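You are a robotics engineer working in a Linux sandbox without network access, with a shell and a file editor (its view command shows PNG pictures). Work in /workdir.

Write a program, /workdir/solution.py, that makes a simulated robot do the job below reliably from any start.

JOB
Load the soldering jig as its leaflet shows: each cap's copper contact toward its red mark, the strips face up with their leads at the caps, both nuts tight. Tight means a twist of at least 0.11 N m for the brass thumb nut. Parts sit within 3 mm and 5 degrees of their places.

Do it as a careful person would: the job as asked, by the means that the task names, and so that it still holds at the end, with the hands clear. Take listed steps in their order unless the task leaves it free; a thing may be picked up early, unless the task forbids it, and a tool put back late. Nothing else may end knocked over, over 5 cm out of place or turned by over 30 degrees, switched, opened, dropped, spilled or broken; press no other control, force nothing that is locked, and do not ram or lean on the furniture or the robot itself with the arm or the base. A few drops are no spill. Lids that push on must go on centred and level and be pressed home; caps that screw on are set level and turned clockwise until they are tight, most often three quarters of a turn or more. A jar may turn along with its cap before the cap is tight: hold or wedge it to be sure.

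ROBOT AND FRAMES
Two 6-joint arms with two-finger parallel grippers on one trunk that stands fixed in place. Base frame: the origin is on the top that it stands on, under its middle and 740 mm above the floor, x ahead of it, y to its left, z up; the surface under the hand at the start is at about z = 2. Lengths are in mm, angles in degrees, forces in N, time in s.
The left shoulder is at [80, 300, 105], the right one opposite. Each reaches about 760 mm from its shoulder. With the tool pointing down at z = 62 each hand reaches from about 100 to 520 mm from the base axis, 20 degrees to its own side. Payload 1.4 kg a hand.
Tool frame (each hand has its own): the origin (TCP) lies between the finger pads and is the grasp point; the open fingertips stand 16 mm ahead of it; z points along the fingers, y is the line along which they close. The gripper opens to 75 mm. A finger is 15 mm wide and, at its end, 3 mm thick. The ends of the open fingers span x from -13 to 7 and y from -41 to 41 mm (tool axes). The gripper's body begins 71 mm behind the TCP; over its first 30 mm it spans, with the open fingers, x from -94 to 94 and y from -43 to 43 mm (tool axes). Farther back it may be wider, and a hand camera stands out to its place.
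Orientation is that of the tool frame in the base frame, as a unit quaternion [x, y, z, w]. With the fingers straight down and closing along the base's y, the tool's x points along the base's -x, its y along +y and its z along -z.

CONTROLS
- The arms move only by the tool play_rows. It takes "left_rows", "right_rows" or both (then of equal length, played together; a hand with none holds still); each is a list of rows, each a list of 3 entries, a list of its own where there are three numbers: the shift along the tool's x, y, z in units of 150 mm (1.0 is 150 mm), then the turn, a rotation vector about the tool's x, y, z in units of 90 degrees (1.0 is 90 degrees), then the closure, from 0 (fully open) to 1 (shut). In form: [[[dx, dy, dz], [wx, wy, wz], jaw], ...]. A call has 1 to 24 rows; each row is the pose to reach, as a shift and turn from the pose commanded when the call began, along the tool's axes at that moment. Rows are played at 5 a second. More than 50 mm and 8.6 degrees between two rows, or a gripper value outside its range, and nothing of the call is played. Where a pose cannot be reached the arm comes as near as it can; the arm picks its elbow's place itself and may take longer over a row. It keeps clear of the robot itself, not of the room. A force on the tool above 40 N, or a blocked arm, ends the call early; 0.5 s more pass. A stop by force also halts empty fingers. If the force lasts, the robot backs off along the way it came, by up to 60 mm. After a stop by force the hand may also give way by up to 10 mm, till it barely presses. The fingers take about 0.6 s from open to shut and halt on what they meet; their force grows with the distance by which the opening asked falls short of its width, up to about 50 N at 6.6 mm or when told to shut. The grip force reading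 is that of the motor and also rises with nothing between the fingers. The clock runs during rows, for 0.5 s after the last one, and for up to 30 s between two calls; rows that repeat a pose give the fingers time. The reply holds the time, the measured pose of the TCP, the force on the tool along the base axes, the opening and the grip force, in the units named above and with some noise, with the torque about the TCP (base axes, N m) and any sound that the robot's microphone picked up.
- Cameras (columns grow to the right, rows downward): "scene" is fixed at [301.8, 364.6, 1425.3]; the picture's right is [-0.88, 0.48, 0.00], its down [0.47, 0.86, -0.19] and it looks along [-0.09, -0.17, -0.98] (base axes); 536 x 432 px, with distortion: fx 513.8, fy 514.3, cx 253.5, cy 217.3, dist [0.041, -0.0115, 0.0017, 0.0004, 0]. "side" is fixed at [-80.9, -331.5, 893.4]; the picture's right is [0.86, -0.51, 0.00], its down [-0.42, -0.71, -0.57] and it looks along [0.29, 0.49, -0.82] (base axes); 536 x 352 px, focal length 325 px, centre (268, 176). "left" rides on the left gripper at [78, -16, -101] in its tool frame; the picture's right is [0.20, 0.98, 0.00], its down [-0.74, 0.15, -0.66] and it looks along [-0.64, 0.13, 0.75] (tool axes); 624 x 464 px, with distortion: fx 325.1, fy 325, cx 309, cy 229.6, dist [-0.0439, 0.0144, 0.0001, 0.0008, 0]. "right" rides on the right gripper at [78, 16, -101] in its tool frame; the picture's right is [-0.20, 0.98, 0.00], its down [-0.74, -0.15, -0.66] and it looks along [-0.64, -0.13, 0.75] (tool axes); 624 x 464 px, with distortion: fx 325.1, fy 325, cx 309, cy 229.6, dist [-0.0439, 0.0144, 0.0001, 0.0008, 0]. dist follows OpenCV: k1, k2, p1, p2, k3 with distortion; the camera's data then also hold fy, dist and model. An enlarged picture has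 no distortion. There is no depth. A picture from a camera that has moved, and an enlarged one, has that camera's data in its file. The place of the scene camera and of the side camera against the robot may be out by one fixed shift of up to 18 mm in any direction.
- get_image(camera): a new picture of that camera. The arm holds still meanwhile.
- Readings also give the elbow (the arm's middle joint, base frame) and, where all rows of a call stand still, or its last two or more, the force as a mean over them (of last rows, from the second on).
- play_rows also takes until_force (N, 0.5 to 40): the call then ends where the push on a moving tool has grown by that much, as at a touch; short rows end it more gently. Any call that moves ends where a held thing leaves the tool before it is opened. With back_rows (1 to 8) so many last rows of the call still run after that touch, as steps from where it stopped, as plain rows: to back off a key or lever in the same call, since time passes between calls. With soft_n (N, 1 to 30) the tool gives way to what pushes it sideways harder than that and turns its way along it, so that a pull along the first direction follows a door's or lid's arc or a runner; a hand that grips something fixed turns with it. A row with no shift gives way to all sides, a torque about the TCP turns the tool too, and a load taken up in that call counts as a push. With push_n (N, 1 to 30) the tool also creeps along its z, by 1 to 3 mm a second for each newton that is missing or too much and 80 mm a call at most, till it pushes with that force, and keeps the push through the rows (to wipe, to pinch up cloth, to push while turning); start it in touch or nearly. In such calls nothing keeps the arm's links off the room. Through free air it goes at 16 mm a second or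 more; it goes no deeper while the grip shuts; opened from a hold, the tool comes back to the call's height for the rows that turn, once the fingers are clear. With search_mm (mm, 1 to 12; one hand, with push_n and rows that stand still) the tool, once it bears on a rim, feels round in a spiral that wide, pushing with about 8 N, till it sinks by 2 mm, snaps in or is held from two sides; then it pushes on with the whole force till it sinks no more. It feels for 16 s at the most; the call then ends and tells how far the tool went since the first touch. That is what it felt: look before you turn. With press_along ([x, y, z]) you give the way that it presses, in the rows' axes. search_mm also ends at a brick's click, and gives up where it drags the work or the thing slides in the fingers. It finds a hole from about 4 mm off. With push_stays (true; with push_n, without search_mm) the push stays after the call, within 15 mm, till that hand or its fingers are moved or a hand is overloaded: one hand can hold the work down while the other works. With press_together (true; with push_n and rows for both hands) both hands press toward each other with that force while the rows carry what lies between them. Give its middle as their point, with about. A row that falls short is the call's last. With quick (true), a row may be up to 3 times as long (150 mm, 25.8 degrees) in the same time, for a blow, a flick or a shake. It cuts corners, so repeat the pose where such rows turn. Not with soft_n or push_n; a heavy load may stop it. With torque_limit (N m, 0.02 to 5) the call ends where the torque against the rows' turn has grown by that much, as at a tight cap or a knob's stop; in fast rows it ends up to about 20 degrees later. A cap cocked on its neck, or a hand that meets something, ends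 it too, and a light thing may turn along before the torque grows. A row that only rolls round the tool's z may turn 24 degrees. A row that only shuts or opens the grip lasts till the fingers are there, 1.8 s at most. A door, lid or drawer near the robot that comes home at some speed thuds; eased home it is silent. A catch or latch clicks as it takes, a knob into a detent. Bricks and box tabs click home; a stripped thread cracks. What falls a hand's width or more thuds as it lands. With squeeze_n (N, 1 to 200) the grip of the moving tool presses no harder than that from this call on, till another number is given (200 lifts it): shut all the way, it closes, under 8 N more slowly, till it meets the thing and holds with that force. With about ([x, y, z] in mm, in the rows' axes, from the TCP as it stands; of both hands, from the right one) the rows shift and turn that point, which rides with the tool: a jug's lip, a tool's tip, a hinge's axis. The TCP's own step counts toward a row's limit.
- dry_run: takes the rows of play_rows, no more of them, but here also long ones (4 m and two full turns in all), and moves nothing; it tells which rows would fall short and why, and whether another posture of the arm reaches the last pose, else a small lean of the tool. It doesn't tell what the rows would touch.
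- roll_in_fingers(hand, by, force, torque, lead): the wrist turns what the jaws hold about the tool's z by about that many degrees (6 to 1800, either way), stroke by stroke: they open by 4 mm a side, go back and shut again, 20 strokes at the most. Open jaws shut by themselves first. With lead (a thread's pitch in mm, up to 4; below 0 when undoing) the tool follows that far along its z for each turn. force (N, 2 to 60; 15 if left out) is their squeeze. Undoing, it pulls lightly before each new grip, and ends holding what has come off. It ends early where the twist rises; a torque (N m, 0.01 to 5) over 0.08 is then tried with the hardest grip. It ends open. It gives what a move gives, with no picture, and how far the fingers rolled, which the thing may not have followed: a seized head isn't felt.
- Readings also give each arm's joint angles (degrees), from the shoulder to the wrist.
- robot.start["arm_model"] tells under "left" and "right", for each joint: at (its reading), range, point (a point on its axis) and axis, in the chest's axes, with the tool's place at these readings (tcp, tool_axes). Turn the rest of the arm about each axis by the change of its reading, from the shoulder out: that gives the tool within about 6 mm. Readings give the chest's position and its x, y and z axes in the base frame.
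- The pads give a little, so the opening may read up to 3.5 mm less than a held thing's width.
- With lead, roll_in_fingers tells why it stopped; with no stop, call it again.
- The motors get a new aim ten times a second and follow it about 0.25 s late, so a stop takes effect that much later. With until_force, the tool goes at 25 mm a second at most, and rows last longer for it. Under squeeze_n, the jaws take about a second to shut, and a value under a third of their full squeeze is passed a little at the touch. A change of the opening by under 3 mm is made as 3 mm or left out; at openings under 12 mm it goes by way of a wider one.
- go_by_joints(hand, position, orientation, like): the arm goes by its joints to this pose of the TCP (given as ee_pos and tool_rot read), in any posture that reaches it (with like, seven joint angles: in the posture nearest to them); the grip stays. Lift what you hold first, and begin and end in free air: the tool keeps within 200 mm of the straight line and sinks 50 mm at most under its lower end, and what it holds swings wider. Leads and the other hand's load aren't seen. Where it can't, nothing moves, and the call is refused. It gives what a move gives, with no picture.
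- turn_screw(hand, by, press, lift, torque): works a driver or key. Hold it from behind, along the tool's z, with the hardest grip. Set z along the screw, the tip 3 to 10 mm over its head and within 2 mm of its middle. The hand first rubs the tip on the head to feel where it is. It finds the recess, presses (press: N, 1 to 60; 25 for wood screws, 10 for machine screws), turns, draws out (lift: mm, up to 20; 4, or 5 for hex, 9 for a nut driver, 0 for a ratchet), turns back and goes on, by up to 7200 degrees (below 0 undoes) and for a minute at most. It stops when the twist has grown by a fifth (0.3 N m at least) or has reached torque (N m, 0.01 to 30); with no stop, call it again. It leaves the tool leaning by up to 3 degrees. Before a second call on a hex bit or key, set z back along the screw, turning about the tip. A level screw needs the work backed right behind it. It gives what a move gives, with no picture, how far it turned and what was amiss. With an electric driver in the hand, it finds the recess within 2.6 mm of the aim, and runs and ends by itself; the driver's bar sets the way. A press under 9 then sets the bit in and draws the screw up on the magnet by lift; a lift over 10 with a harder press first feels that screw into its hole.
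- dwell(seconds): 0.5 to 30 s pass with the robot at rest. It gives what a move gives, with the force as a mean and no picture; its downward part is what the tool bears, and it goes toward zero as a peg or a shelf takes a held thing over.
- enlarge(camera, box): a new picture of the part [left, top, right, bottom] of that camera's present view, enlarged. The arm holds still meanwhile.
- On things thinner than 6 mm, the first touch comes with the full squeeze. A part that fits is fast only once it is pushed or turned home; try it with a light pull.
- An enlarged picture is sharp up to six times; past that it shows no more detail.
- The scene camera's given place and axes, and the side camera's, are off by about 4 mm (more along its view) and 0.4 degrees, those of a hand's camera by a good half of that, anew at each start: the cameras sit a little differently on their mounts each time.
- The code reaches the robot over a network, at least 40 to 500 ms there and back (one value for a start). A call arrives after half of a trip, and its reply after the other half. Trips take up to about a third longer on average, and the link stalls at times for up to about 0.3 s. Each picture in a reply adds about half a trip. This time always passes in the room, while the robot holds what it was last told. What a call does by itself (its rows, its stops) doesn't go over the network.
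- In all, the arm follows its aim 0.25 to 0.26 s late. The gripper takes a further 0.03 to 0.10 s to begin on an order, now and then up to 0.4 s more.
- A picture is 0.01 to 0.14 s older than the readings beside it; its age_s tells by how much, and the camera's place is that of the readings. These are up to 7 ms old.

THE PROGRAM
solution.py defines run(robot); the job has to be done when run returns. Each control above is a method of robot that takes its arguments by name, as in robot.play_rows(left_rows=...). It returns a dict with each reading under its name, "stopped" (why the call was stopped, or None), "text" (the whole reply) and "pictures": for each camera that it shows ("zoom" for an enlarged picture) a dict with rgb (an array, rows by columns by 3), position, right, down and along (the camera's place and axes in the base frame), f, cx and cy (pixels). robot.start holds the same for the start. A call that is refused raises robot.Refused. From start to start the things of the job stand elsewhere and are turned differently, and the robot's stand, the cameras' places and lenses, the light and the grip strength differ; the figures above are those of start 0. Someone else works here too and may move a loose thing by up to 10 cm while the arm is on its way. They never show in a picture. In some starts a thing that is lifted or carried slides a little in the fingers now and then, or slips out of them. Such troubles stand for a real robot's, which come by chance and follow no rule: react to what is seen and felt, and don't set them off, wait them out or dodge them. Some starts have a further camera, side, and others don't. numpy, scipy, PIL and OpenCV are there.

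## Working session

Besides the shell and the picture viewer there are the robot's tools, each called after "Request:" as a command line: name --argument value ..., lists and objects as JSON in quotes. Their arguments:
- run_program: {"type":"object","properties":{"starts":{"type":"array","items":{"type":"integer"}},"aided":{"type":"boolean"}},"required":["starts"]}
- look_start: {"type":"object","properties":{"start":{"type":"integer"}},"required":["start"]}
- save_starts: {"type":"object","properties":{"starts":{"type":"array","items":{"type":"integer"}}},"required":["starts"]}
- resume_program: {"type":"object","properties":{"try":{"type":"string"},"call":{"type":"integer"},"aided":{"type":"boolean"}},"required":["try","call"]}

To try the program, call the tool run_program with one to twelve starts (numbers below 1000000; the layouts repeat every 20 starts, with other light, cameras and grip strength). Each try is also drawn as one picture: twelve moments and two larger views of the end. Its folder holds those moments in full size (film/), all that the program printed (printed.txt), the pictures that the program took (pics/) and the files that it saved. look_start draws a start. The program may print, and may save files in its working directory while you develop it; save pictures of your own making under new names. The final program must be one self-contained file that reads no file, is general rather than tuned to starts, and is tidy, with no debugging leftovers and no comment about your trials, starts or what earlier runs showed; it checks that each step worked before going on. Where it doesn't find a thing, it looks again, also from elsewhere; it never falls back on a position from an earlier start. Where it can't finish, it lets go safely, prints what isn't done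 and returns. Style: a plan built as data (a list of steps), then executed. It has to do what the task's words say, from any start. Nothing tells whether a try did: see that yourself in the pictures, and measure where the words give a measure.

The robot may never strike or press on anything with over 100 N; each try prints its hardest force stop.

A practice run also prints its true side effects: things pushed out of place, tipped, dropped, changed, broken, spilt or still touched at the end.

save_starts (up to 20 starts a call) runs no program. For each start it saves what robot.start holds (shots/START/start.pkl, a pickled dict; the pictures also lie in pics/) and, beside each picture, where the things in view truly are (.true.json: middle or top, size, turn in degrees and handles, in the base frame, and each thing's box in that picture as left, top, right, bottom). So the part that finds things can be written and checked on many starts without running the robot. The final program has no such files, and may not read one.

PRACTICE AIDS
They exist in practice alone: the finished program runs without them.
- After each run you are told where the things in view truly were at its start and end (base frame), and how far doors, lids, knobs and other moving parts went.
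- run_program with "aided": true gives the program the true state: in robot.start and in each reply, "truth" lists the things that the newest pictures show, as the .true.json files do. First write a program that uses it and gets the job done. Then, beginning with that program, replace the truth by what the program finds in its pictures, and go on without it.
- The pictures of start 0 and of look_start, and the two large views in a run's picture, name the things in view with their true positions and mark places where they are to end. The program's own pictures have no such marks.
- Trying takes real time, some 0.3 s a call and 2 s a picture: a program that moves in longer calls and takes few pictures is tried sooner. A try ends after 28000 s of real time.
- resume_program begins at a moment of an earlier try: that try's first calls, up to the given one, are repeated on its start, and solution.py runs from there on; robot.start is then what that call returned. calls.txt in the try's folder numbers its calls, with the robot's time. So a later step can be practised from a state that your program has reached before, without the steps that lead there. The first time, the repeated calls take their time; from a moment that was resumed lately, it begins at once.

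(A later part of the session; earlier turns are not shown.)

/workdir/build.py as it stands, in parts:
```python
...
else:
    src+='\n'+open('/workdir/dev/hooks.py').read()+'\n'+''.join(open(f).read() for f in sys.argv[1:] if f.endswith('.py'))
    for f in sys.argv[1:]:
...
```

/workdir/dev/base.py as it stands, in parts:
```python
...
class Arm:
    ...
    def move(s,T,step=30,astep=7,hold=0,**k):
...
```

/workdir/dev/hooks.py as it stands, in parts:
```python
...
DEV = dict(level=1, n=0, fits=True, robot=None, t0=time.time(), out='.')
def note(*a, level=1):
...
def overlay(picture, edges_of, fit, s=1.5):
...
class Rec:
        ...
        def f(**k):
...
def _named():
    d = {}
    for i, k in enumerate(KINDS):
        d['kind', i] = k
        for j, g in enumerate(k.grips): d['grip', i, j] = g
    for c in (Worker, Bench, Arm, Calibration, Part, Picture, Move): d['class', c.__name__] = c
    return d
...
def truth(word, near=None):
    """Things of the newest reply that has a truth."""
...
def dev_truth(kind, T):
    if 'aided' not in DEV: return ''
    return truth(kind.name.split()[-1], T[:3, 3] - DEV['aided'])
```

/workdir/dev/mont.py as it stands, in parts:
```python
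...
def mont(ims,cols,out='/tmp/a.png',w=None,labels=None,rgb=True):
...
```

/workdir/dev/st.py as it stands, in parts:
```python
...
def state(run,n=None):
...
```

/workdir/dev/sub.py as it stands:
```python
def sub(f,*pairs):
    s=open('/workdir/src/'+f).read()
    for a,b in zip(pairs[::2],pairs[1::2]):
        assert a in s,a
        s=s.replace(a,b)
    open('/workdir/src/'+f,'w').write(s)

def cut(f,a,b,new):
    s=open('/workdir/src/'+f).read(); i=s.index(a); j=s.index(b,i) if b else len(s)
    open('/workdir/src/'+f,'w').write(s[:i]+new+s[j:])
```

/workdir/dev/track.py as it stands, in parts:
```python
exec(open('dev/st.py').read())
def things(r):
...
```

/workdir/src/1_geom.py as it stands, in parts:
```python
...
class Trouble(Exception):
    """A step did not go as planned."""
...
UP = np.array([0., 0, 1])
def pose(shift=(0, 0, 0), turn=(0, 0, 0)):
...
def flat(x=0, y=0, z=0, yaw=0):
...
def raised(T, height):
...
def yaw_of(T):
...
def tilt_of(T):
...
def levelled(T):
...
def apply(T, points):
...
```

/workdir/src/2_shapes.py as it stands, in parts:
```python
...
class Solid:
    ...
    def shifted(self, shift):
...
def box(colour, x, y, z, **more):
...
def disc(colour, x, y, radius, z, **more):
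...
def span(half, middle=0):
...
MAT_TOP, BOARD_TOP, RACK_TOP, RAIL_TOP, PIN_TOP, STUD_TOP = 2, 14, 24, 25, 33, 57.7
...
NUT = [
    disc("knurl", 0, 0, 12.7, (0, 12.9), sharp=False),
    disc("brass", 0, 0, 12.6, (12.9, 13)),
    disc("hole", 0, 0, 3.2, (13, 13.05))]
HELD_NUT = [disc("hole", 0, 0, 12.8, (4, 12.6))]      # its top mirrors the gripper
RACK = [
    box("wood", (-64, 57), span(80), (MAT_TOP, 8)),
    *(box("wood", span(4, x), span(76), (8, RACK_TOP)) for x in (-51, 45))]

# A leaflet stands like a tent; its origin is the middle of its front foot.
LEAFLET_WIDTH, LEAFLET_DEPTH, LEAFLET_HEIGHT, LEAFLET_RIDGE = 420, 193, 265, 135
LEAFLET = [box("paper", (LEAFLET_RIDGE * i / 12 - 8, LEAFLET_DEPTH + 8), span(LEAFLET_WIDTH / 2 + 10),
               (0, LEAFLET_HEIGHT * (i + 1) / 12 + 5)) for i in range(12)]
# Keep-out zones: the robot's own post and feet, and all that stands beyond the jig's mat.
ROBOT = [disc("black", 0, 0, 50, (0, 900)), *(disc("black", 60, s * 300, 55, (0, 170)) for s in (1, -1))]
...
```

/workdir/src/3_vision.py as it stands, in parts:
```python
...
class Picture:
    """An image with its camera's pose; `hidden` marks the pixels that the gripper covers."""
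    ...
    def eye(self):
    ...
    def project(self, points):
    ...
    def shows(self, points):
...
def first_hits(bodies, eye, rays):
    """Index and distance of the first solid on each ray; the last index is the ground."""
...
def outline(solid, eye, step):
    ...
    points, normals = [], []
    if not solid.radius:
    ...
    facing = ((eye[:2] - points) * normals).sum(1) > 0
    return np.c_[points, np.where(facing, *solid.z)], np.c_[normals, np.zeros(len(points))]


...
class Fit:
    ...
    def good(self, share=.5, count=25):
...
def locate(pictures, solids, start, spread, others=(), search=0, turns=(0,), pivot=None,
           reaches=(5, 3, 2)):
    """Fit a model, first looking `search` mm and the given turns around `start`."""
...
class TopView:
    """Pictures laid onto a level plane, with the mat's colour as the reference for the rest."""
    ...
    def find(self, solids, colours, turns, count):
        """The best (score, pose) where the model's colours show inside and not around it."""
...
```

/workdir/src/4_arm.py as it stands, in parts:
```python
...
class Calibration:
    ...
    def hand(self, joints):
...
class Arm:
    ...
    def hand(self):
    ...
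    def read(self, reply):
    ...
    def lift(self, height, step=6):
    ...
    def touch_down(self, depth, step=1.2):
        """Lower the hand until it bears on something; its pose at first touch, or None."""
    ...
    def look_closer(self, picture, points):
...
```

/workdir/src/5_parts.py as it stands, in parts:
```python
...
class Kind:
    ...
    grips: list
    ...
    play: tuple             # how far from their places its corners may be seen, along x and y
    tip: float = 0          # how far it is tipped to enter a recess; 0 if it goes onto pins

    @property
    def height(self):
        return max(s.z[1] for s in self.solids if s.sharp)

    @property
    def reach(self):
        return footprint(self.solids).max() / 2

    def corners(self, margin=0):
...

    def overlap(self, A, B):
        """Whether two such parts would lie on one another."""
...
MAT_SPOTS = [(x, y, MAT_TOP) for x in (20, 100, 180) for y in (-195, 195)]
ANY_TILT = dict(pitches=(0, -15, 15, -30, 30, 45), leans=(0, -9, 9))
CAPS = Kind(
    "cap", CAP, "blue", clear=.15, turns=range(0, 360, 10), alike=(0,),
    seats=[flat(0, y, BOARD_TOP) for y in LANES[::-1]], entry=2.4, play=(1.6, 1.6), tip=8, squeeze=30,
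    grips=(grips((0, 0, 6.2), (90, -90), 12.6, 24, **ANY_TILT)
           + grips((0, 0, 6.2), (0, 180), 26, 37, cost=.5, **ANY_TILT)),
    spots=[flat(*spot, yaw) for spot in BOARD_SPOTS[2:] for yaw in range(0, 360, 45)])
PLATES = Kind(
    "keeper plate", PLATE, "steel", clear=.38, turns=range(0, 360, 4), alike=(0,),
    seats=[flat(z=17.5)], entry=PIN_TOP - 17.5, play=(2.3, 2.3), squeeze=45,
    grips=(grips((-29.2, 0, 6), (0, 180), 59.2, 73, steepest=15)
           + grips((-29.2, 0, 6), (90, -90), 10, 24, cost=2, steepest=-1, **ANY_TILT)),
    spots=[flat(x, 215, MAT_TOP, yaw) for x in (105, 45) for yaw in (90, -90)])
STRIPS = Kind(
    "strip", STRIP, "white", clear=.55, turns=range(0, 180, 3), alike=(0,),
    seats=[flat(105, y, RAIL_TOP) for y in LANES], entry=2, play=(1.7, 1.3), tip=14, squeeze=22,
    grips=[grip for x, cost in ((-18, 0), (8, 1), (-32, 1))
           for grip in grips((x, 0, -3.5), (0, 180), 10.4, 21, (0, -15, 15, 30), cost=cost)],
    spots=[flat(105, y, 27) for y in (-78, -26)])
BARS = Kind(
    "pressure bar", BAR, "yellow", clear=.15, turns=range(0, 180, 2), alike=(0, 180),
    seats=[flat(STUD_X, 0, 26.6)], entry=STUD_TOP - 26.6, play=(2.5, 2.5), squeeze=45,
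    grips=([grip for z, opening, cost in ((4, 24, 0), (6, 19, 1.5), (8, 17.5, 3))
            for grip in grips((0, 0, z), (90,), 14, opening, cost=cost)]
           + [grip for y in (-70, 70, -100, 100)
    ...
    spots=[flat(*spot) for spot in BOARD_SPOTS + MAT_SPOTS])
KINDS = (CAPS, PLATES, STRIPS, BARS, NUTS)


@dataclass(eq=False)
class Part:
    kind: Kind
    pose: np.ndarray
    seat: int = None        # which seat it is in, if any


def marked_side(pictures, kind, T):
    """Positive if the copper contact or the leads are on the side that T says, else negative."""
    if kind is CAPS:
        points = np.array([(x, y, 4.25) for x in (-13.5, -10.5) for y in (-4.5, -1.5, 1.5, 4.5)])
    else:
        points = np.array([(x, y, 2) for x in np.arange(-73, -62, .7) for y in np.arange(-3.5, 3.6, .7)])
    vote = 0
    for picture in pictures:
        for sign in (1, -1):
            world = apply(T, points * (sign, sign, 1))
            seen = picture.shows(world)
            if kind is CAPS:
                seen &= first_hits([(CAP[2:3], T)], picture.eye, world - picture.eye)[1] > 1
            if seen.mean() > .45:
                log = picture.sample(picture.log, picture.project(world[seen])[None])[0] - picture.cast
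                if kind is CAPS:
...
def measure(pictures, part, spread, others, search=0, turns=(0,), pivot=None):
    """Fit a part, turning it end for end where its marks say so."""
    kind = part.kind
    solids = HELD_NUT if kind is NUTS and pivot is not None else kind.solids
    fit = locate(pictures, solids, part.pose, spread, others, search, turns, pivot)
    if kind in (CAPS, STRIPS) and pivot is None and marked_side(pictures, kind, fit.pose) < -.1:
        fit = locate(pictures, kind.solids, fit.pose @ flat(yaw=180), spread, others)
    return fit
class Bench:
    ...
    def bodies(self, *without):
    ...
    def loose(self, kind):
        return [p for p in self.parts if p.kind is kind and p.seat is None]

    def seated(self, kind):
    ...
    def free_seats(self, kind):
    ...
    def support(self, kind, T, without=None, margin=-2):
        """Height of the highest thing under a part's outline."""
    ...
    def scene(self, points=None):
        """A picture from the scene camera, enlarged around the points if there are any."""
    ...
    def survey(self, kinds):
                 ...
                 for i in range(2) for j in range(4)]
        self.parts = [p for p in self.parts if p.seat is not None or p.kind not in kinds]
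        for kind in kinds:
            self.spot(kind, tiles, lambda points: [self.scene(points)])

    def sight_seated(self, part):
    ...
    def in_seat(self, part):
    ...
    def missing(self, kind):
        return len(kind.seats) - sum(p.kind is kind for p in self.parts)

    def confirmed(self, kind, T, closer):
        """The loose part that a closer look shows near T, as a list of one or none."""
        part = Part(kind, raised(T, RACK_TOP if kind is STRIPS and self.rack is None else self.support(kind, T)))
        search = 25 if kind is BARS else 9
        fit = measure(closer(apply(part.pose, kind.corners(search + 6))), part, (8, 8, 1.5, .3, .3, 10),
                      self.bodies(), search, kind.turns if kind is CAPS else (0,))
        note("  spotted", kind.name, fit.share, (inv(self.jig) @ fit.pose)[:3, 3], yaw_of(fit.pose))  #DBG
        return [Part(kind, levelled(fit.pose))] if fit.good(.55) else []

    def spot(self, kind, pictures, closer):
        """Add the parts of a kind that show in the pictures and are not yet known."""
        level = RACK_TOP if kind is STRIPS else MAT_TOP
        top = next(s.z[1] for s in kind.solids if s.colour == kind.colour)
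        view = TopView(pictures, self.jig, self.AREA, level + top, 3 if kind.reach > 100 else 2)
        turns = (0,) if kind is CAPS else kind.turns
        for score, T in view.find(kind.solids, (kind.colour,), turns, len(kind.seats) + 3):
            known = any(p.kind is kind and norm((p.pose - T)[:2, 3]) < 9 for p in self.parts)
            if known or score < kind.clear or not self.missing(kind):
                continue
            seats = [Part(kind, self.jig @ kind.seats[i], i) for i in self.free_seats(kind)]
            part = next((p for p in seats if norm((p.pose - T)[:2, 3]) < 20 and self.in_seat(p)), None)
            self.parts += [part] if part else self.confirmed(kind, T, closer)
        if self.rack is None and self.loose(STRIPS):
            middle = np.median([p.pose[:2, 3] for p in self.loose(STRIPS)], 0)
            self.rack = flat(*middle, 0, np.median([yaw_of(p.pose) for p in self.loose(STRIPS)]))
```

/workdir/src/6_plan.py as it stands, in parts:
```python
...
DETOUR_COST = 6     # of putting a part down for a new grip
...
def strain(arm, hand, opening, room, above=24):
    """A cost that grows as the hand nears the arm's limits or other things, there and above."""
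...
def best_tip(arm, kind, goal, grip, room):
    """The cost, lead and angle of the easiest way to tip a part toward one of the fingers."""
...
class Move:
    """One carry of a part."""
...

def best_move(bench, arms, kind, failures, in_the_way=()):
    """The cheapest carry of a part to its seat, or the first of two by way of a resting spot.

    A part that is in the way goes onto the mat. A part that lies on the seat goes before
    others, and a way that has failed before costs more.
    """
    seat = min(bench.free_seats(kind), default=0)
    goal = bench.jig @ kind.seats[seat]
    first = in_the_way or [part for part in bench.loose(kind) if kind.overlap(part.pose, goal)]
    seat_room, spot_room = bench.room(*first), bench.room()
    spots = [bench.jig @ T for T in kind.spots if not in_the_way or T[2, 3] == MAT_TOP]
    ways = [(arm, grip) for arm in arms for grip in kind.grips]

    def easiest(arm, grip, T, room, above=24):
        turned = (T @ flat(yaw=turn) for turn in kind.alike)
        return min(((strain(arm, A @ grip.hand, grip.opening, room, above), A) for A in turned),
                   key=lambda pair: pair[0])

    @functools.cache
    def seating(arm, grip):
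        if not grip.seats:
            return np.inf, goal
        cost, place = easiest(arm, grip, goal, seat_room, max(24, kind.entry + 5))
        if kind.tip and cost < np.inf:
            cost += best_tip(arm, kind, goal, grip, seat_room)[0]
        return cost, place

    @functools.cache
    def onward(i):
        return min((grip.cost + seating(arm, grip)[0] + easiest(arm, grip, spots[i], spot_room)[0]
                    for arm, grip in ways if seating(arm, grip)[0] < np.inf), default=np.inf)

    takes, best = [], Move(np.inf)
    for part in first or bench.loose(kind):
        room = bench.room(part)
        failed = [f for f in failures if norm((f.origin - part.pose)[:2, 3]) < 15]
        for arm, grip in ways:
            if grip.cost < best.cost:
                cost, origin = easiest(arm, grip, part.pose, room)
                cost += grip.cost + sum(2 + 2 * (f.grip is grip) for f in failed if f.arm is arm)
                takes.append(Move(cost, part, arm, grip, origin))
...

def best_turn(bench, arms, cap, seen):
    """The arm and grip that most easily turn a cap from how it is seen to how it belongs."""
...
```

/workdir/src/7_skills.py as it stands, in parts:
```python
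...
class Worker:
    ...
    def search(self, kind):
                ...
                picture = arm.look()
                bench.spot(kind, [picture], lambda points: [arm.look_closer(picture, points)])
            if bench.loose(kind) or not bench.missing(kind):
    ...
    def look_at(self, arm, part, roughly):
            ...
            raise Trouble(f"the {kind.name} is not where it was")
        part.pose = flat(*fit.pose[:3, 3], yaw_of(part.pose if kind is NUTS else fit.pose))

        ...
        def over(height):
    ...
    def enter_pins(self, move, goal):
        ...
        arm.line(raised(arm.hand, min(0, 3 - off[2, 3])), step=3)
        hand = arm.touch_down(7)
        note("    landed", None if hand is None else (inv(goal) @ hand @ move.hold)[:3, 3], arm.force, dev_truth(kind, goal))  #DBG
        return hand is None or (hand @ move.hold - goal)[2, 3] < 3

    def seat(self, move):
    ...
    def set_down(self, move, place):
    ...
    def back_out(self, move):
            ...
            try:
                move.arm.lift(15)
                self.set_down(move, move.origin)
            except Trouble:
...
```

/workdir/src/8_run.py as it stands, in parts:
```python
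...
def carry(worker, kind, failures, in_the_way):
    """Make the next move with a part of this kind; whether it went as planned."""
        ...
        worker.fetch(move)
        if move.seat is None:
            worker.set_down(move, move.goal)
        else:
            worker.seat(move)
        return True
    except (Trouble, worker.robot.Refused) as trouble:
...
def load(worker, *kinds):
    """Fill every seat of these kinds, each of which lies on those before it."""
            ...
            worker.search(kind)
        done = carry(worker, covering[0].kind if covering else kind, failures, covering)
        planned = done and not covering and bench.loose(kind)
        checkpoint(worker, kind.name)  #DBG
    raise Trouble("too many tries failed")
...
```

View /workdir/runs/032_start29/film.png

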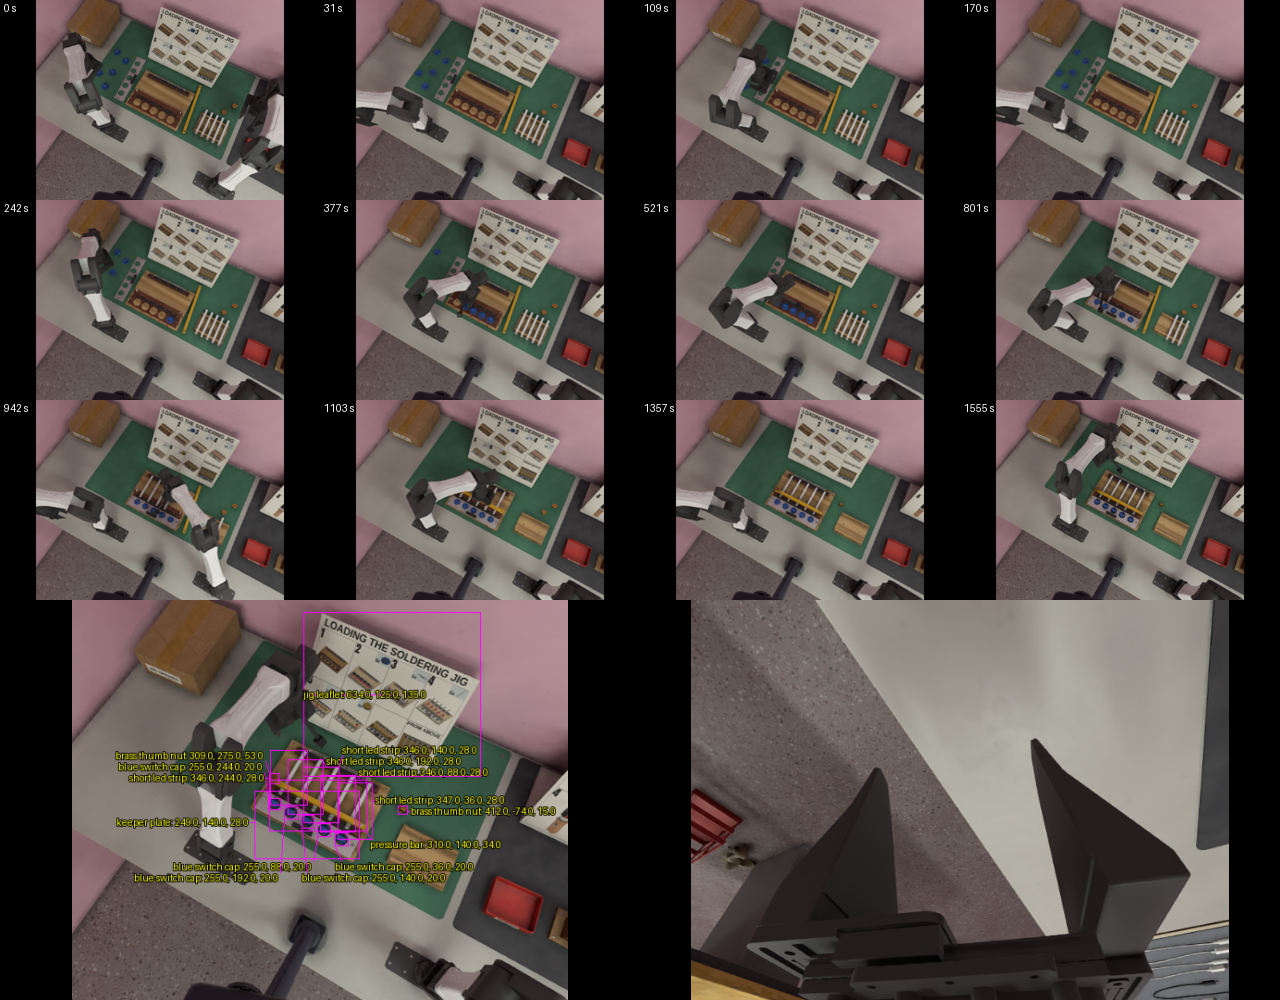

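```bash
cd /workdir; cp -r src src_old4; cat > /tmp/w/e.py <<'E'
exec(open('dev/sub.py').read())
sub('2_shapes.py','''HELD_NUT = [disc("hole", 0, 0, 12.8, (4, 12.6))]      # its top mirrors the gripper
''','''HELD_NUT = [disc("hole", 0, 0, 12.8, (4, 12.6))]      # its top mirrors the gripper
UPTURNED_NUT = [*(s.shifted(-4 * UP) for s in NUT[:2]), NUT[2]]
# On its rim a nut has its collar toward x. The wheel is its true shape, the boxes a rough one.
NUT_ON_RIM = [box("knurl", span(7), span(12.7), (0, 22)), box("brass", span(4.5), span(11), (22, 23))]
WHEEL = [disc("brass", 0, 0, 12.6, span(4.4)),
         *(disc("knurl", 0, 0, 12.7, span(.05, z)) for z in span(4.45))]
WHEEL_ON_RIM = pose(12.7 * UP, (0, 90, 0))
''')
sub('3_vision.py','''    return np.c_[points, np.where(facing, *solid.z)], np.c_[normals, np.zeros(len(points))]
''','''    levels = np.where(facing == (eye[2] > solid.z[0]), *solid.z)
    return np.c_[points, levels], np.c_[normals, np.zeros(len(points))]
''')
sub('5_parts.py','''    tip: float = 0          # how far it is tipped to enter a recess; 0 if it goes onto pins

''','''    tip: float = 0          # how far it is tipped to enter a recess; 0 if it goes onto pins
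    roll: np.ndarray = None     # if it lies the wrong way up: how it is put down, and what it then is
    becomes: "Kind" = None

    @property
    def family(self):
        return self.becomes.family if self.becomes else self

''','''KINDS = (CAPS, PLATES, STRIPS, BARS, NUTS)
''','''KINDS = (CAPS, PLATES, STRIPS, BARS, NUTS)


def rolling_grips(tip):
    return [*grips(tip, (180,), 25.4, 38, (-36, -31)), *grips(tip, (0,), 25.4, 38, (42, 37), steepest=45)]


def rolled(before, after):
    """Most of a quarter turn about a point that lies at these heights; the part falls the rest."""
    return pose(after * UP, (0, 75, 0)) @ flat(z=-before)


OPEN_SPOTS = MAT_SPOTS + [(x, y, MAT_TOP) for x in (20, 100, 180) for y in (290, 360)] + [(170, -300, MAT_TOP)]
NUTS_ON_RIM = replace(
    NUTS, name="nut on its rim", solids=NUT_ON_RIM, clear=.3, turns=range(0, 180, 10), alike=(0,),
    roll=rolled(12.7, 10), becomes=NUTS,
    grips=(rolling_grips((3, 0, 5.5))
           + grips((0, 0, 5), (0, 180), 25.4, 38, steepest=-1, **ANY_TILT)
           + grips((0, 0, 5), (90, -90), 12, 30, cost=2, steepest=-1, **ANY_TILT)),
    spots=[flat(*spot, yaw) for spot in OPEN_SPOTS for yaw in range(0, 360, 30)])
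UPTURNED_NUTS = replace(
    NUTS, name="upturned nut", solids=UPTURNED_NUT, roll=rolled(4.5, 13.4), becomes=NUTS_ON_RIM,
    grips=rolling_grips((3, 0, 2)) + grips((0, 0, 2), (0,), 25.4, 38, steepest=-1, **ANY_TILT),
    spots=[flat(*spot) for spot in OPEN_SPOTS])
''','''    kind = part.kind
    solids = HELD_NUT''','''    kind = part.kind
    if kind is NUTS_ON_RIM:
        fit = locate(pictures, WHEEL, part.pose @ WHEEL_ON_RIM, spread, others, search, turns, part.pose)
        return replace(fit, pose=fit.pose @ inv(WHEEL_ON_RIM))
    solids = HELD_NUT''')
E
python3 /tmp/w/e.py; cat > /tmp/w/a.py <<'E'
exec(open('dev/st.py').read())
from PIL import Image
def pic(f,err=np.eye(4)):
    j=json.load(open(f[:-3]+'json')); j=j.get('camera',j) if isinstance(j.get('camera'),dict) else j
    j['rgb']=np.array(Image.open(f).convert('RGB')); p=Picture(j); p.pose=err@p.pose; return p
w=state('032_start29',704); b=w.bench
d='runs/032_start29/pics/'
tiles=[pic(d+'%d_zoom.png'%n,b.camera_error) for n in range(769,777)]
kind=NUTS_ON_RIM
view = TopView(tiles, b.jig, b.AREA, 25, 2)
ims=[]
for score,T in view.find(kind.solids,('brass',),kind.turns,8):
    part=Part(kind,raised(T,b.support(kind,T)))
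    ps=[p for p in tiles if p.shows(apply(part.pose,kind.corners(9))).all()][:1]
    if not ps: print(score,'no pic'); continue
    fit=measure(ps,part,(8,8,1.5,.3,.3,10),b.bodies(),9,(-10,0,10))
    print(round(score,2),apply(inv(b.jig),T[:3,3]),yaw_of(T),'->',fit.pose[:3,3],yaw_of(fit.pose),fit.share,fit.matched)
    im=overlay(ps[0],DEV['last'][1],DEV['last'][2],4); u,v=(ps[0].project(apply(fit.pose,(0,0,12)))*4).astype(int)
    ims.append(cv2.getRectSubPix(im,(400,400),(float(u),float(v))))
mont(ims,4,w=400)
print(b.jig[:3,3])
E
OPENBLAS_NUM_THREADS=1 python3 /tmp/w/a.py; python3 - <<'E'
import pickle
l=pickle.load(open('/workdir/runs/032_start29/log.pkl','rb'))
t=l[-1][2]['truth']; t=t['things'] if isinstance(t,dict) else t
for r in l[::-1]:
    t=r[2].get('truth',[]); t=t['things'] if isinstance(t,dict) else t
    x=[x for x in t if 'nut' in x['name'] and x['tilt']>50]
    if x: print(x); break
E
```

```text
0.58 [ 158. -214.    0.] 0.17131592403468116 -> [421.6  -68.81   1.97] -1.7873052513751384 0.8064516129032258 25
0.48 [408.  14.   0.] 0.17131592403468116 -> [673.54 161.23   2.15] 1.3213767309353244 0.71875 23
0.37 [  58. -142.    0.] 90.17131592403467 -> [319.44   4.44  57.68] 97.75046089691946 0.4583333333333333 11
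0.34 [  62. -120.    0.] 0.17131592403468116 -> [328.91  36.31  40.67] -7.059381839792475 0.2727272727272727 9
0.33 [ 62. -78.   0.] 0.17131592403468116 -> [327.35  57.59  40.62] 0.5302951280341225 0.24242424242424243 8
0.33 [ 58. -98.   0.] 130.1713159240347 -> [327.01  43.69  40.67] 116.7825605717123 0.1724137931034483 5
0.32 [ 58. -60.   0.] 50.17131592403468 -> [333.8   83.64  40.75] 64.47895728470182 0.24242424242424243 8
0.3 [58. -6.  0.] 70.17131592403467 -> [329.99 137.13  40.71] 79.53663134995446 0.3939393939393939 13
[262.63 144.62   0.  ]
[{'name': 'brass thumb nut', 'centre': [412.0, -74.0, 15.0], 'size': [26.0, 26.0, 13.0], 'yaw': 87.0, 'tilt': 90, 'foot_top_z': [-3.0, 33.0]}]
```

View /tmp/a.png

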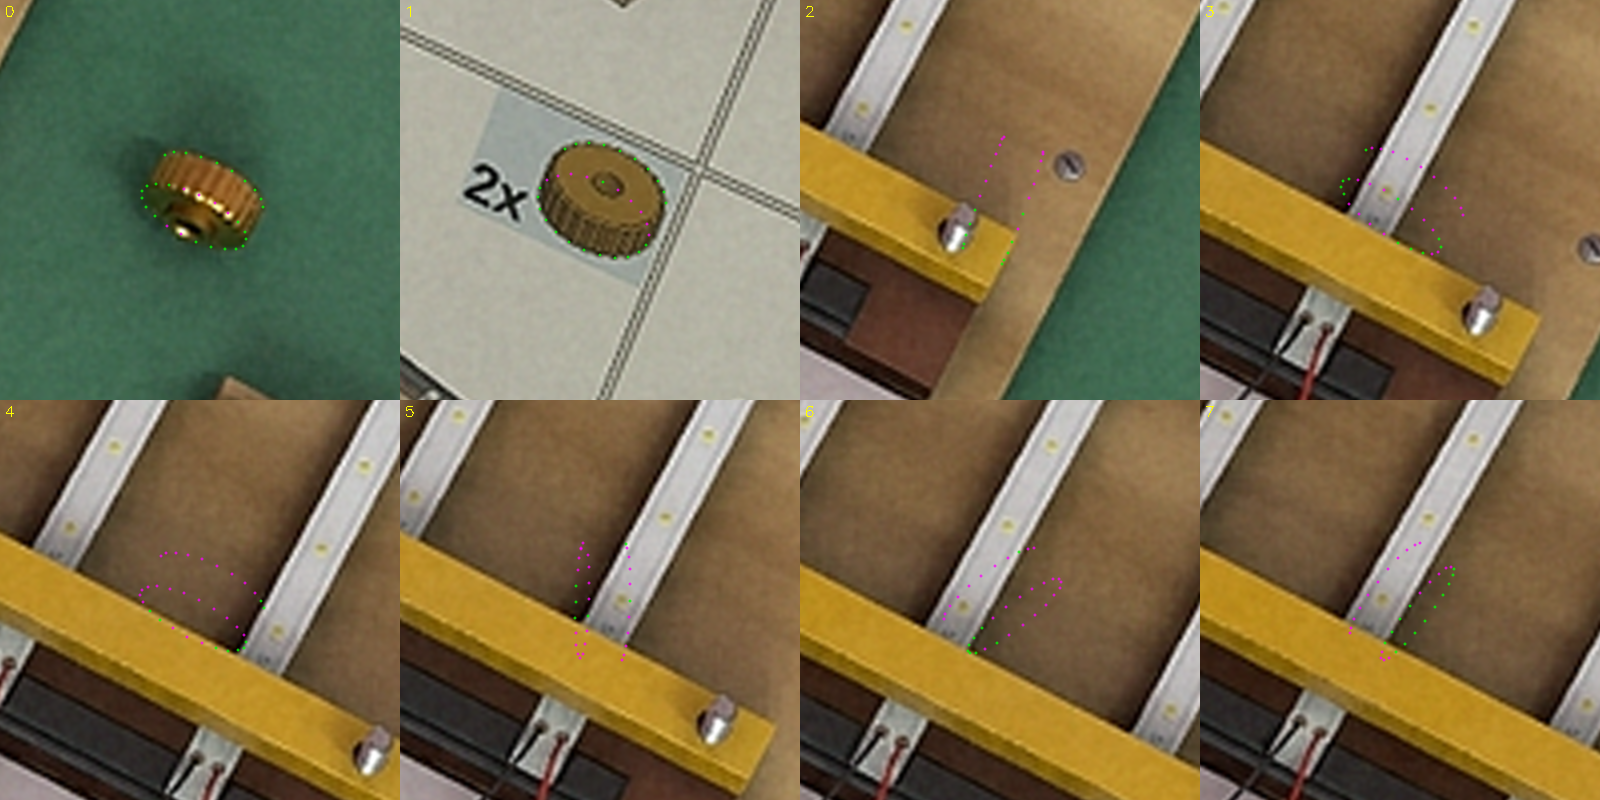

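```bash
cd /workdir; cat > /tmp/w/e.py <<'E'
exec(open('dev/sub.py').read())
cut('2_shapes.py','# A leaflet stands like a tent','# Keep-out zones','''# The leaflet stands like a tent; its origin is the middle of its front foot.
LEAFLET_WIDTH, LEAFLET_DEPTH, LEAFLET_HEIGHT, LEAFLET_RIDGE = 420, 193, 265, 135
LEAFLET, LEAFLET_CORE = (
    [box("paper", (LEAFLET_RIDGE * i / 12 - margin, LEAFLET_DEPTH + margin),
         span(LEAFLET_WIDTH / 2 + margin + 2), (0, LEAFLET_HEIGHT * (i + 1) / 12 + margin - 3))
     for i in range(12)] for margin in (8, -15))
''')
sub('5_parts.py','''        return [p for p in self.parts if p.kind is kind and p.seat is None]
''','''        return [p for p in self.parts if kind in (p.kind, p.kind.family) and p.seat is None]
''','''        self.parts = [p for p in self.parts if p.seat is not None or p.kind not in kinds]
        for kind in kinds:
            self.spot(kind, tiles, lambda points: [self.scene(points)])
''','''        upset = [p for p in self.parts if p.kind.becomes]       # their way up is known, but hard to see
        self.parts = [p for p in self.parts if p.seat is not None or p.kind.family not in kinds]
        for part in upset:
            self.parts += self.confirmed(part.kind, levelled(part.pose), self.scene)
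        for kind in kinds:
            self.spot(kind, tiles, self.scene)
''','''        return len(kind.seats) - sum(p.kind is kind for p in self.parts)
''','''        return len(kind.seats) - sum(p.kind.family is kind.family for p in self.parts)
''')
cut('5_parts.py','    def confirmed(','        if self.rack is None and','''    def confirmed(self, kind, T, closer):
        """The loose part that a closer look shows near T, as a list of one or none."""
        level = RACK_TOP if kind is STRIPS and self.rack is None else self.support(kind, T)
        part, search = Part(kind, flat(*T[:2, 3], level, yaw_of(T))), 25 if kind is BARS else 9
        turns = kind.turns if kind is CAPS else (-12, 0, 12) if kind is NUTS_ON_RIM else (0,)
        fit = measure([closer(apply(part.pose, kind.corners(search + 6)))], part, (8, 8, 1.5, .3, .3, 10),
                      self.bodies(), search, turns)
        note("  spotted", kind.name, fit.share, fit.matched, (inv(self.jig) @ fit.pose)[:3, 3], yaw_of(fit.pose), dev_truth(kind.family, fit.pose))  #DBG
        return [Part(kind, levelled(fit.pose))] if fit.good(.55, 18) else []

    def spot(self, kind, pictures, closer):
        """Add the parts of a kind that show in the pictures and are not yet known."""
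        level, eye = RACK_TOP if kind is STRIPS else MAT_TOP, pictures[0].eye
        top = next(s.z[1] for s in kind.solids if s.colour == kind.colour)
        view = TopView(pictures, self.jig, self.AREA, level + top, 3 if kind.reach > 100 else 2)
        turns = (0,) if kind is CAPS else kind.turns
        for score, T in view.find(kind.solids, (kind.colour,), turns, len(kind.seats) + 4):
            known = any(p.kind.family is kind.family and norm((p.pose - T)[:2, 3]) < 12 for p in self.parts)
            drawn = first_hits([(LEAFLET_CORE, self.leaflet)], eye, (T[:3, 3] - eye)[None])[1] < 1
            if known or drawn or score < kind.clear or not self.missing(kind):
                continue
            seats = [Part(kind.family, self.jig @ kind.seats[i], i) for i in self.free_seats(kind.family)]
            part = next((p for p in seats if norm((p.pose - T)[:2, 3]) < 20 and self.in_seat(p)), None)
            self.parts += [part] if part else self.confirmed(kind, T, closer)
        if kind is NUTS and self.missing(kind):
            self.spot(NUTS_ON_RIM, pictures, closer)
''')
sub('7_skills.py','lambda points: [arm.look_closer(picture, points)])','functools.partial(arm.look_closer, picture))')
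cut('6_plan.py','def best_move(','def best_turn(','''def best_move(bench, arms, kind, failures, in_the_way=()):
    """The cheapest carry of a part to its seat, or the first of two by way of a resting spot.

    A part that is in the way goes onto the mat, and one that lies the wrong way up is rolled
    over. A part that lies on the seat goes before others; a way that has failed costs more.
    """
    seat = None if kind.becomes else min(bench.free_seats(kind), default=0)
    goal = bench.jig @ kind.seats[seat or 0]
    first = in_the_way or [part for part in bench.loose(kind) if kind.overlap(part.pose, goal)]
    seat_room, spot_room = bench.room(*first), bench.room()
    spots = [bench.jig @ T for T in kind.spots if not in_the_way or T[2, 3] == MAT_TOP]
    ways = [(arm, grip) for arm in arms for grip in kind.grips]

    def easiest(arm, grip, places, room, above=24, roll=np.eye(4)):
        turned = (T @ flat(yaw=turn) @ roll for T in places for turn in kind.alike)
        return min(((strain(arm, T @ grip.hand, grip.opening, room, above), T) for T in turned),
                   key=lambda pair: pair[0], default=(np.inf, goal))

    @functools.cache
    def free(i, without=None):
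        return bench.support(kind, spots[i], without, 4) < spots[i][2, 3] + .5

    @functools.cache
    def seating(arm, grip):
        if not grip.seats:
            return np.inf, goal
        if kind.becomes:
            return easiest(arm, grip, [T for i, T in enumerate(spots) if free(i)], spot_room, roll=kind.roll)
        cost, place = easiest(arm, grip, [goal], seat_room, max(24, kind.entry + 5))
        if kind.tip and cost < np.inf:
            cost += best_tip(arm, kind, goal, grip, seat_room)[0]
        return cost, place

    @functools.cache
    def onward(i):
        return min((grip.cost + seating(arm, grip)[0] + easiest(arm, grip, [spots[i]], spot_room)[0]
                    for arm, grip in ways if seating(arm, grip)[0] < np.inf), default=np.inf)

    takes, best = [], Move(np.inf)
    for part in first or bench.loose(kind):
        room = bench.room(part)
        failed = [f for f in failures if norm((f.origin - part.pose)[:2, 3]) < 15]
        for arm, grip in ways:
            if grip.cost < best.cost:
                cost, origin = easiest(arm, grip, [part.pose], room)
                cost += grip.cost + sum(2 + 2 * (f.grip is grip) for f in failed if f.arm is arm)
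                takes.append(Move(cost, part, arm, grip, origin))
                if not in_the_way and cost < best.cost and cost + seating(arm, grip)[0] < best.cost:
                    extra, place = seating(arm, grip)
                    best = Move(cost + extra, part, arm, grip, origin, place, seat)
    for take in sorted(takes, key=lambda move: move.cost):
        for i, spot in enumerate(spots):
            if (take.cost + DETOUR_COST < best.cost and norm((spot - take.origin)[:2, 3]) > 10
                    and free(i, take.part)):
                cost, place = easiest(take.arm, take.grip, [spot], spot_room)
                cost += take.cost + DETOUR_COST
                if cost < best.cost and cost + onward(i) < best.cost:
                    best = replace(take, cost=cost + onward(i), goal=place)
    if best.part is None:
        raise Trouble(f"no {kind.name} can be brought to its place")
    return best


''')
E
python3 /tmp/w/e.py; cat > /tmp/w/a.py <<'E'
exec(open('dev/st.py').read())
w=state('032_start29',704); b=w.bench
b.parts=[p for p in b.parts if p.seat is not None]
for a in w.arms: a.calibration.local=np.eye(4)
rng=np.random.default_rng(0)
def show(m): return (m.arm.side, round(m.cost,1), 'pitch',round(np.degrees(np.arcsin(m.grip.hand[2,0])),0), m.grip.width, apply(inv(b.jig),m.goal[:3,3]), round(yaw_of(m.goal)), round(tilt_of(m.goal)))
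for kind,xy,yaw in [(NUTS_ON_RIM,(158,-214),0),(NUTS_ON_RIM,(158,-214),180),(NUTS_ON_RIM,(158,-214),90),(UPTURNED_NUTS,(-10,-195),0),(UPTURNED_NUTS,(250,-380),0),(NUTS_ON_RIM,(250,-380),50)]:
    p=Part(kind,b.jig@flat(*xy,2,yaw)); b.parts.append(p); print('--',kind.name,xy,yaw)
    for i in range(5):
        if not p.kind.becomes: break
        t=time.time()
        try: m=best_move(b,w.arms,p.kind,[])
        except Trouble as e: print(e,time.time()-t); break
        print(p.kind.name,show(m),round(time.time()-t,1))
        if tilt_of(m.goal)>30: p.pose=m.goal@inv(p.kind.roll); p.kind=p.kind.becomes
        else: p.pose=m.goal
    b.parts.remove(p)
E
OPENBLAS_NUM_THREADS=1 python3 /tmp/w/a.py
```

```text
-- nut on its rim (158, -214) 0
nut on its rim ('left', np.float64(8.3), 'pitch', np.float64(-37.0), 25.4, array([  32.27, -195.  ,    8.71]), -180, 75) 3.7
-- nut on its rim (158, -214) 180
nut on its rim ('right', np.float64(14.1), 'pitch', np.float64(0.0), 25.4, array([  20., -195.,    2.]), -30, 0) 9.6
nut on its rim ('left', np.float64(8.1), 'pitch', np.float64(-37.0), 25.4, array([180.  , 372.27,   8.71]), -90, 75) 5.1
-- nut on its rim (158, -214) 90
nut on its rim ('right', np.float64(8.1), 'pitch', np.float64(-37.0), 25.4, array([ 170.  , -287.73,    8.71]), -90, 75) 3.4
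-- upturned nut (-10, -195) 0
upturned nut ('left', np.float64(9.4), 'pitch', np.float64(-37.0), 25.4, array([  24.35, -195.  ,   14.24]), -180, 75) 7.3
nut on its rim ('right', np.float64(14.1), 'pitch', np.float64(0.0), 25.4, array([ 170., -300.,    2.]), -60, 0) 14.7
nut on its rim ('left', np.float64(8.1), 'pitch', np.float64(-37.0), 25.4, array([  32.27, -195.  ,    8.71]), -180, 75) 3.6
-- upturned nut (250, -380) 0
upturned nut ('right', np.float64(9.4), 'pitch', np.float64(-37.0), 25.4, array([  24.35, -195.  ,   14.24]), -180, 75) 4.0
nut on its rim ('right', np.float64(14.1), 'pitch', np.float64(0.0), 25.4, array([ 170., -300.,    2.]), -60, 0) 16.2
nut on its rim ('left', np.float64(8.1), 'pitch', np.float64(-37.0), 25.4, array([  32.27, -195.  ,    8.71]), -180, 75) 3.9
-- nut on its rim (250, -380) 50
nut on its rim ('right', np.float64(14.1), 'pitch', np.float64(0.0), 25.4, array([  20., -195.,    2.]), 0, 0) 5.0
nut on its rim ('left', np.float64(8.1), 'pitch', np.float64(-37.0), 25.4, array([180.  , 372.27,   8.71]), -90, 75) 4.7
```

```bash
cd /workdir; cat > /tmp/w/e.py <<'E'
exec(open('dev/sub.py').read())
sub('7_skills.py','''yaw_of(part.pose if kind is NUTS else fit.pose))''','''yaw_of(part.pose if kind in (NUTS, UPTURNED_NUTS) else fit.pose))''',
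'''        hand = arm.touch_down(7)
        note("    landed", None if hand is None else (inv(goal) @ hand @ move.hold)[:3, 3], arm.force, dev_truth(kind, goal))  #DBG
        return hand is None or (hand @ move.hold - goal)[2, 3] < 3
''','''        hand = arm.touch_down(9)
        note("    landed", None if hand is None else (inv(goal) @ hand @ move.hold)[:3, 3], arm.force, dev_truth(kind, goal))  #DBG
        height = -np.inf if hand is None else (hand @ move.hold - goal)[2, 3]
        if kind is NUTS and height < -5:
            move.part.kind = UPTURNED_NUTS
            raise Trouble("the nut finds no thread, so it is upside down")
        return height < 3
''','''                move.arm.lift(15)
''','''                move.arm.lift(15 + move.part.kind.entry)
''')
sub('8_run.py','''        if move.seat is None:
            worker.set_down(move, move.goal)
        else:
            worker.seat(move)
''','''        if move.seat is not None:
            worker.seat(move)
        else:
            worker.set_down(move, move.goal)
            if kind.becomes and move.grip.seats and tilt_of(move.goal) > 45:
                move.part.kind, move.part.pose = kind.becomes, move.goal @ inv(kind.roll)
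'''.replace('kind.becomes and move.grip.seats and ',''),'''        done = carry(worker, covering[0].kind if covering else kind, failures, covering)
        planned = done and not covering and bench.loose(kind)
''','''        odd = covering or [part for part in bench.loose(kind) if part.kind.becomes]
        done = carry(worker, odd[0].kind if odd else kind, failures, covering)
        planned = done and not odd and bench.loose(kind)
''')
E
python3 /tmp/w/e.py; python3 - <<'E'
s=open('/workdir/dev/hooks.py').read()
s=s.replace("for i, k in enumerate(KINDS):","for i, k in enumerate((*KINDS, NUTS_ON_RIM, UPTURNED_NUTS)):").replace("return truth(kind.name.split()[-1],","return truth(kind.family.name.split()[-1],")
open('/workdir/dev/hooks.py','w').write(s)
E
python3 build.py dev/full.py runs/032_start29/state_704.pkl; sed -n 700,708p runs/032_start29/calls.txt | cut -c1-150
```

```text
2080 lines
700 1345.7 s play_rows
701 1348.0 s play_rows
702 1349.0 s go_by_joints
703 1354.8 s play_rows
704 1356.8 s play_rows
705 1357.3 s enlarge
706 1358.0 s enlarge
707 1358.7 s enlarge
708 1359.4 s enlarge
```

Request:
resume_program --try "032_start29" --call 704 --aided true

```text
start 29: the program ran to its end; ended at 3522 s after 1022 calls; force stops 0; side effects: none; picture: runs/033_start29/film.png
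truly, at the start (base frame, mm): blue switch cap middle [252.0, 458.0, 8.0], turned -154.0 degrees; short led strip middle [309.0, -114.0, 27.0], turned 180.0 degrees; blue switch cap middle [306.0, 535.0, 8.0], turned -119.0 degrees; short led strip middle [309.0, -145.0, 27.0], turned 180.0 degrees; blue switch cap middle [349.0, 467.0, 8.0], turned 172.0 degrees; short led strip middle [309.0, -176.0, 27.0], turned 180.0 degrees; blue switch cap middle [480.0, 519.0, 8.0], turned 94.0 degrees; short led strip middle [309.0, -207.0, 27.0], turned 180.0 degrees; blue switch cap middle [453.0, 439.0, 8.0], turned -71.0 degrees; short led strip middle [309.0, -238.0, 27.0], turned 180.0 degrees; keeper plate middle [366.0, 356.0, 13.0], turned 4.0 degrees; pressure bar middle [371.0, -40.0, 9.0], turned 6.0 degrees; brass thumb nut middle [436.0, -201.0, 9.0], turned -8.0 degrees; brass thumb nut middle [497.0, -239.0, 9.0], turned 16.0 degrees; scrap tray middle [315.0, -420.0, 16.0], turned -87.0 degrees; reflector middle [325.0, -580.0, 144.0], turned -90.0 degrees
truly, at the end (base frame, mm): blue switch cap middle [255.0, 36.0, 20.0], turned -180.0 degrees; short led strip middle [346.0, 244.0, 28.0], turned -180.0 degrees; blue switch cap middle [255.0, 88.0, 20.0], turned 180.0 degrees; short led strip middle [346.0, 192.0, 28.0], turned -180.0 degrees; blue switch cap middle [255.0, 140.0, 20.0], turned -180.0 degrees; short led strip middle [346.0, 140.0, 28.0], turned -180.0 degrees; blue switch cap middle [255.0, 244.0, 20.0], turned -179.0 degrees; short led strip middle [347.0, 36.0, 28.0], turned -180.0 degrees; blue switch cap middle [255.0, 192.0, 20.0], turned -180.0 degrees; short led strip middle [346.0, 88.0, 28.0], turned -180.0 degrees; keeper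 plate middle [249.0, 140.0, 28.0], turned -90.0 degrees; pressure bar middle [310.0, 140.0, 34.0], turned -90.0 degrees; brass thumb nut middle [309.0, 275.0, 47.0], turned -79.0 degrees; brass thumb nut middle [309.0, 5.0, 47.0], turned 25.0 degrees; reflector middle [325.0, -580.0, 144.0], turned -90.0 degrees; lens bezel middle [325.0, -580.0, 142.0], turned -90.0 degrees
Trying again: the nut finds no thread, so it is upside down
[842 1518] TROUBLE nut the nut finds no thread, so it is upside down
Trying again: the left arm stopped: stopped in row 9 (left hand): the held thing left the tool; the commanded pose is now the measured one
[931 1681] TROUBLE nut the left arm stopped: stopped in row 9 (left hand): the held thing left the tool; the commanded pose is now the measured one
Trying again: the nut finds no thread, so it is upside down
[999 1819] TROUBLE nut the nut finds no thread, so it is upside down
Trying again: the left arm stopped: out of reach
[1032 1886] TROUBLE upturned nut the left arm stopped: out of reach
Trying again: the left arm stopped: out of reach
[1057 1933] TROUBLE upturned nut the left arm stopped: out of reach
Trying again: the left arm stopped: out of reach
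[1082 1981] TROUBLE upturned nut the left arm stopped: out of reach
Trying again: the left arm stopped: out of reach
[1107 2035] TROUBLE upturned nut the left arm stopped: out of reach
Trying again: the left arm stopped: out of reach
[1132 2084] TROUBLE upturned nut the left arm stopped: out of reach
Trying again: the left arm stopped: out of reach
[1157 2138] TROUBLE upturned nut the left arm stopped: out of reach
Trying again: the left arm stopped: out of reach
[1182 2190] TROUBLE upturned nut the left arm stopped: out of reach
Trying again: the left arm stopped: out of reach
[1207 2241] TROUBLE upturned nut the left arm stopped: out of reach
Trying again: the left arm stopped: out of reach
[1232 2295] TROUBLE upturned nut the left arm stopped: out of reach
Trying again: the nut on its rim is not where it was
[1384 2576] TROUBLE nut on its rim the nut on its rim is not where it was
Trying again: the nut on its rim is not where it was
[1409 2608] TROUBLE nut on its rim the nut on its rim is not where it was
[1726 3451] ALL DONE
```

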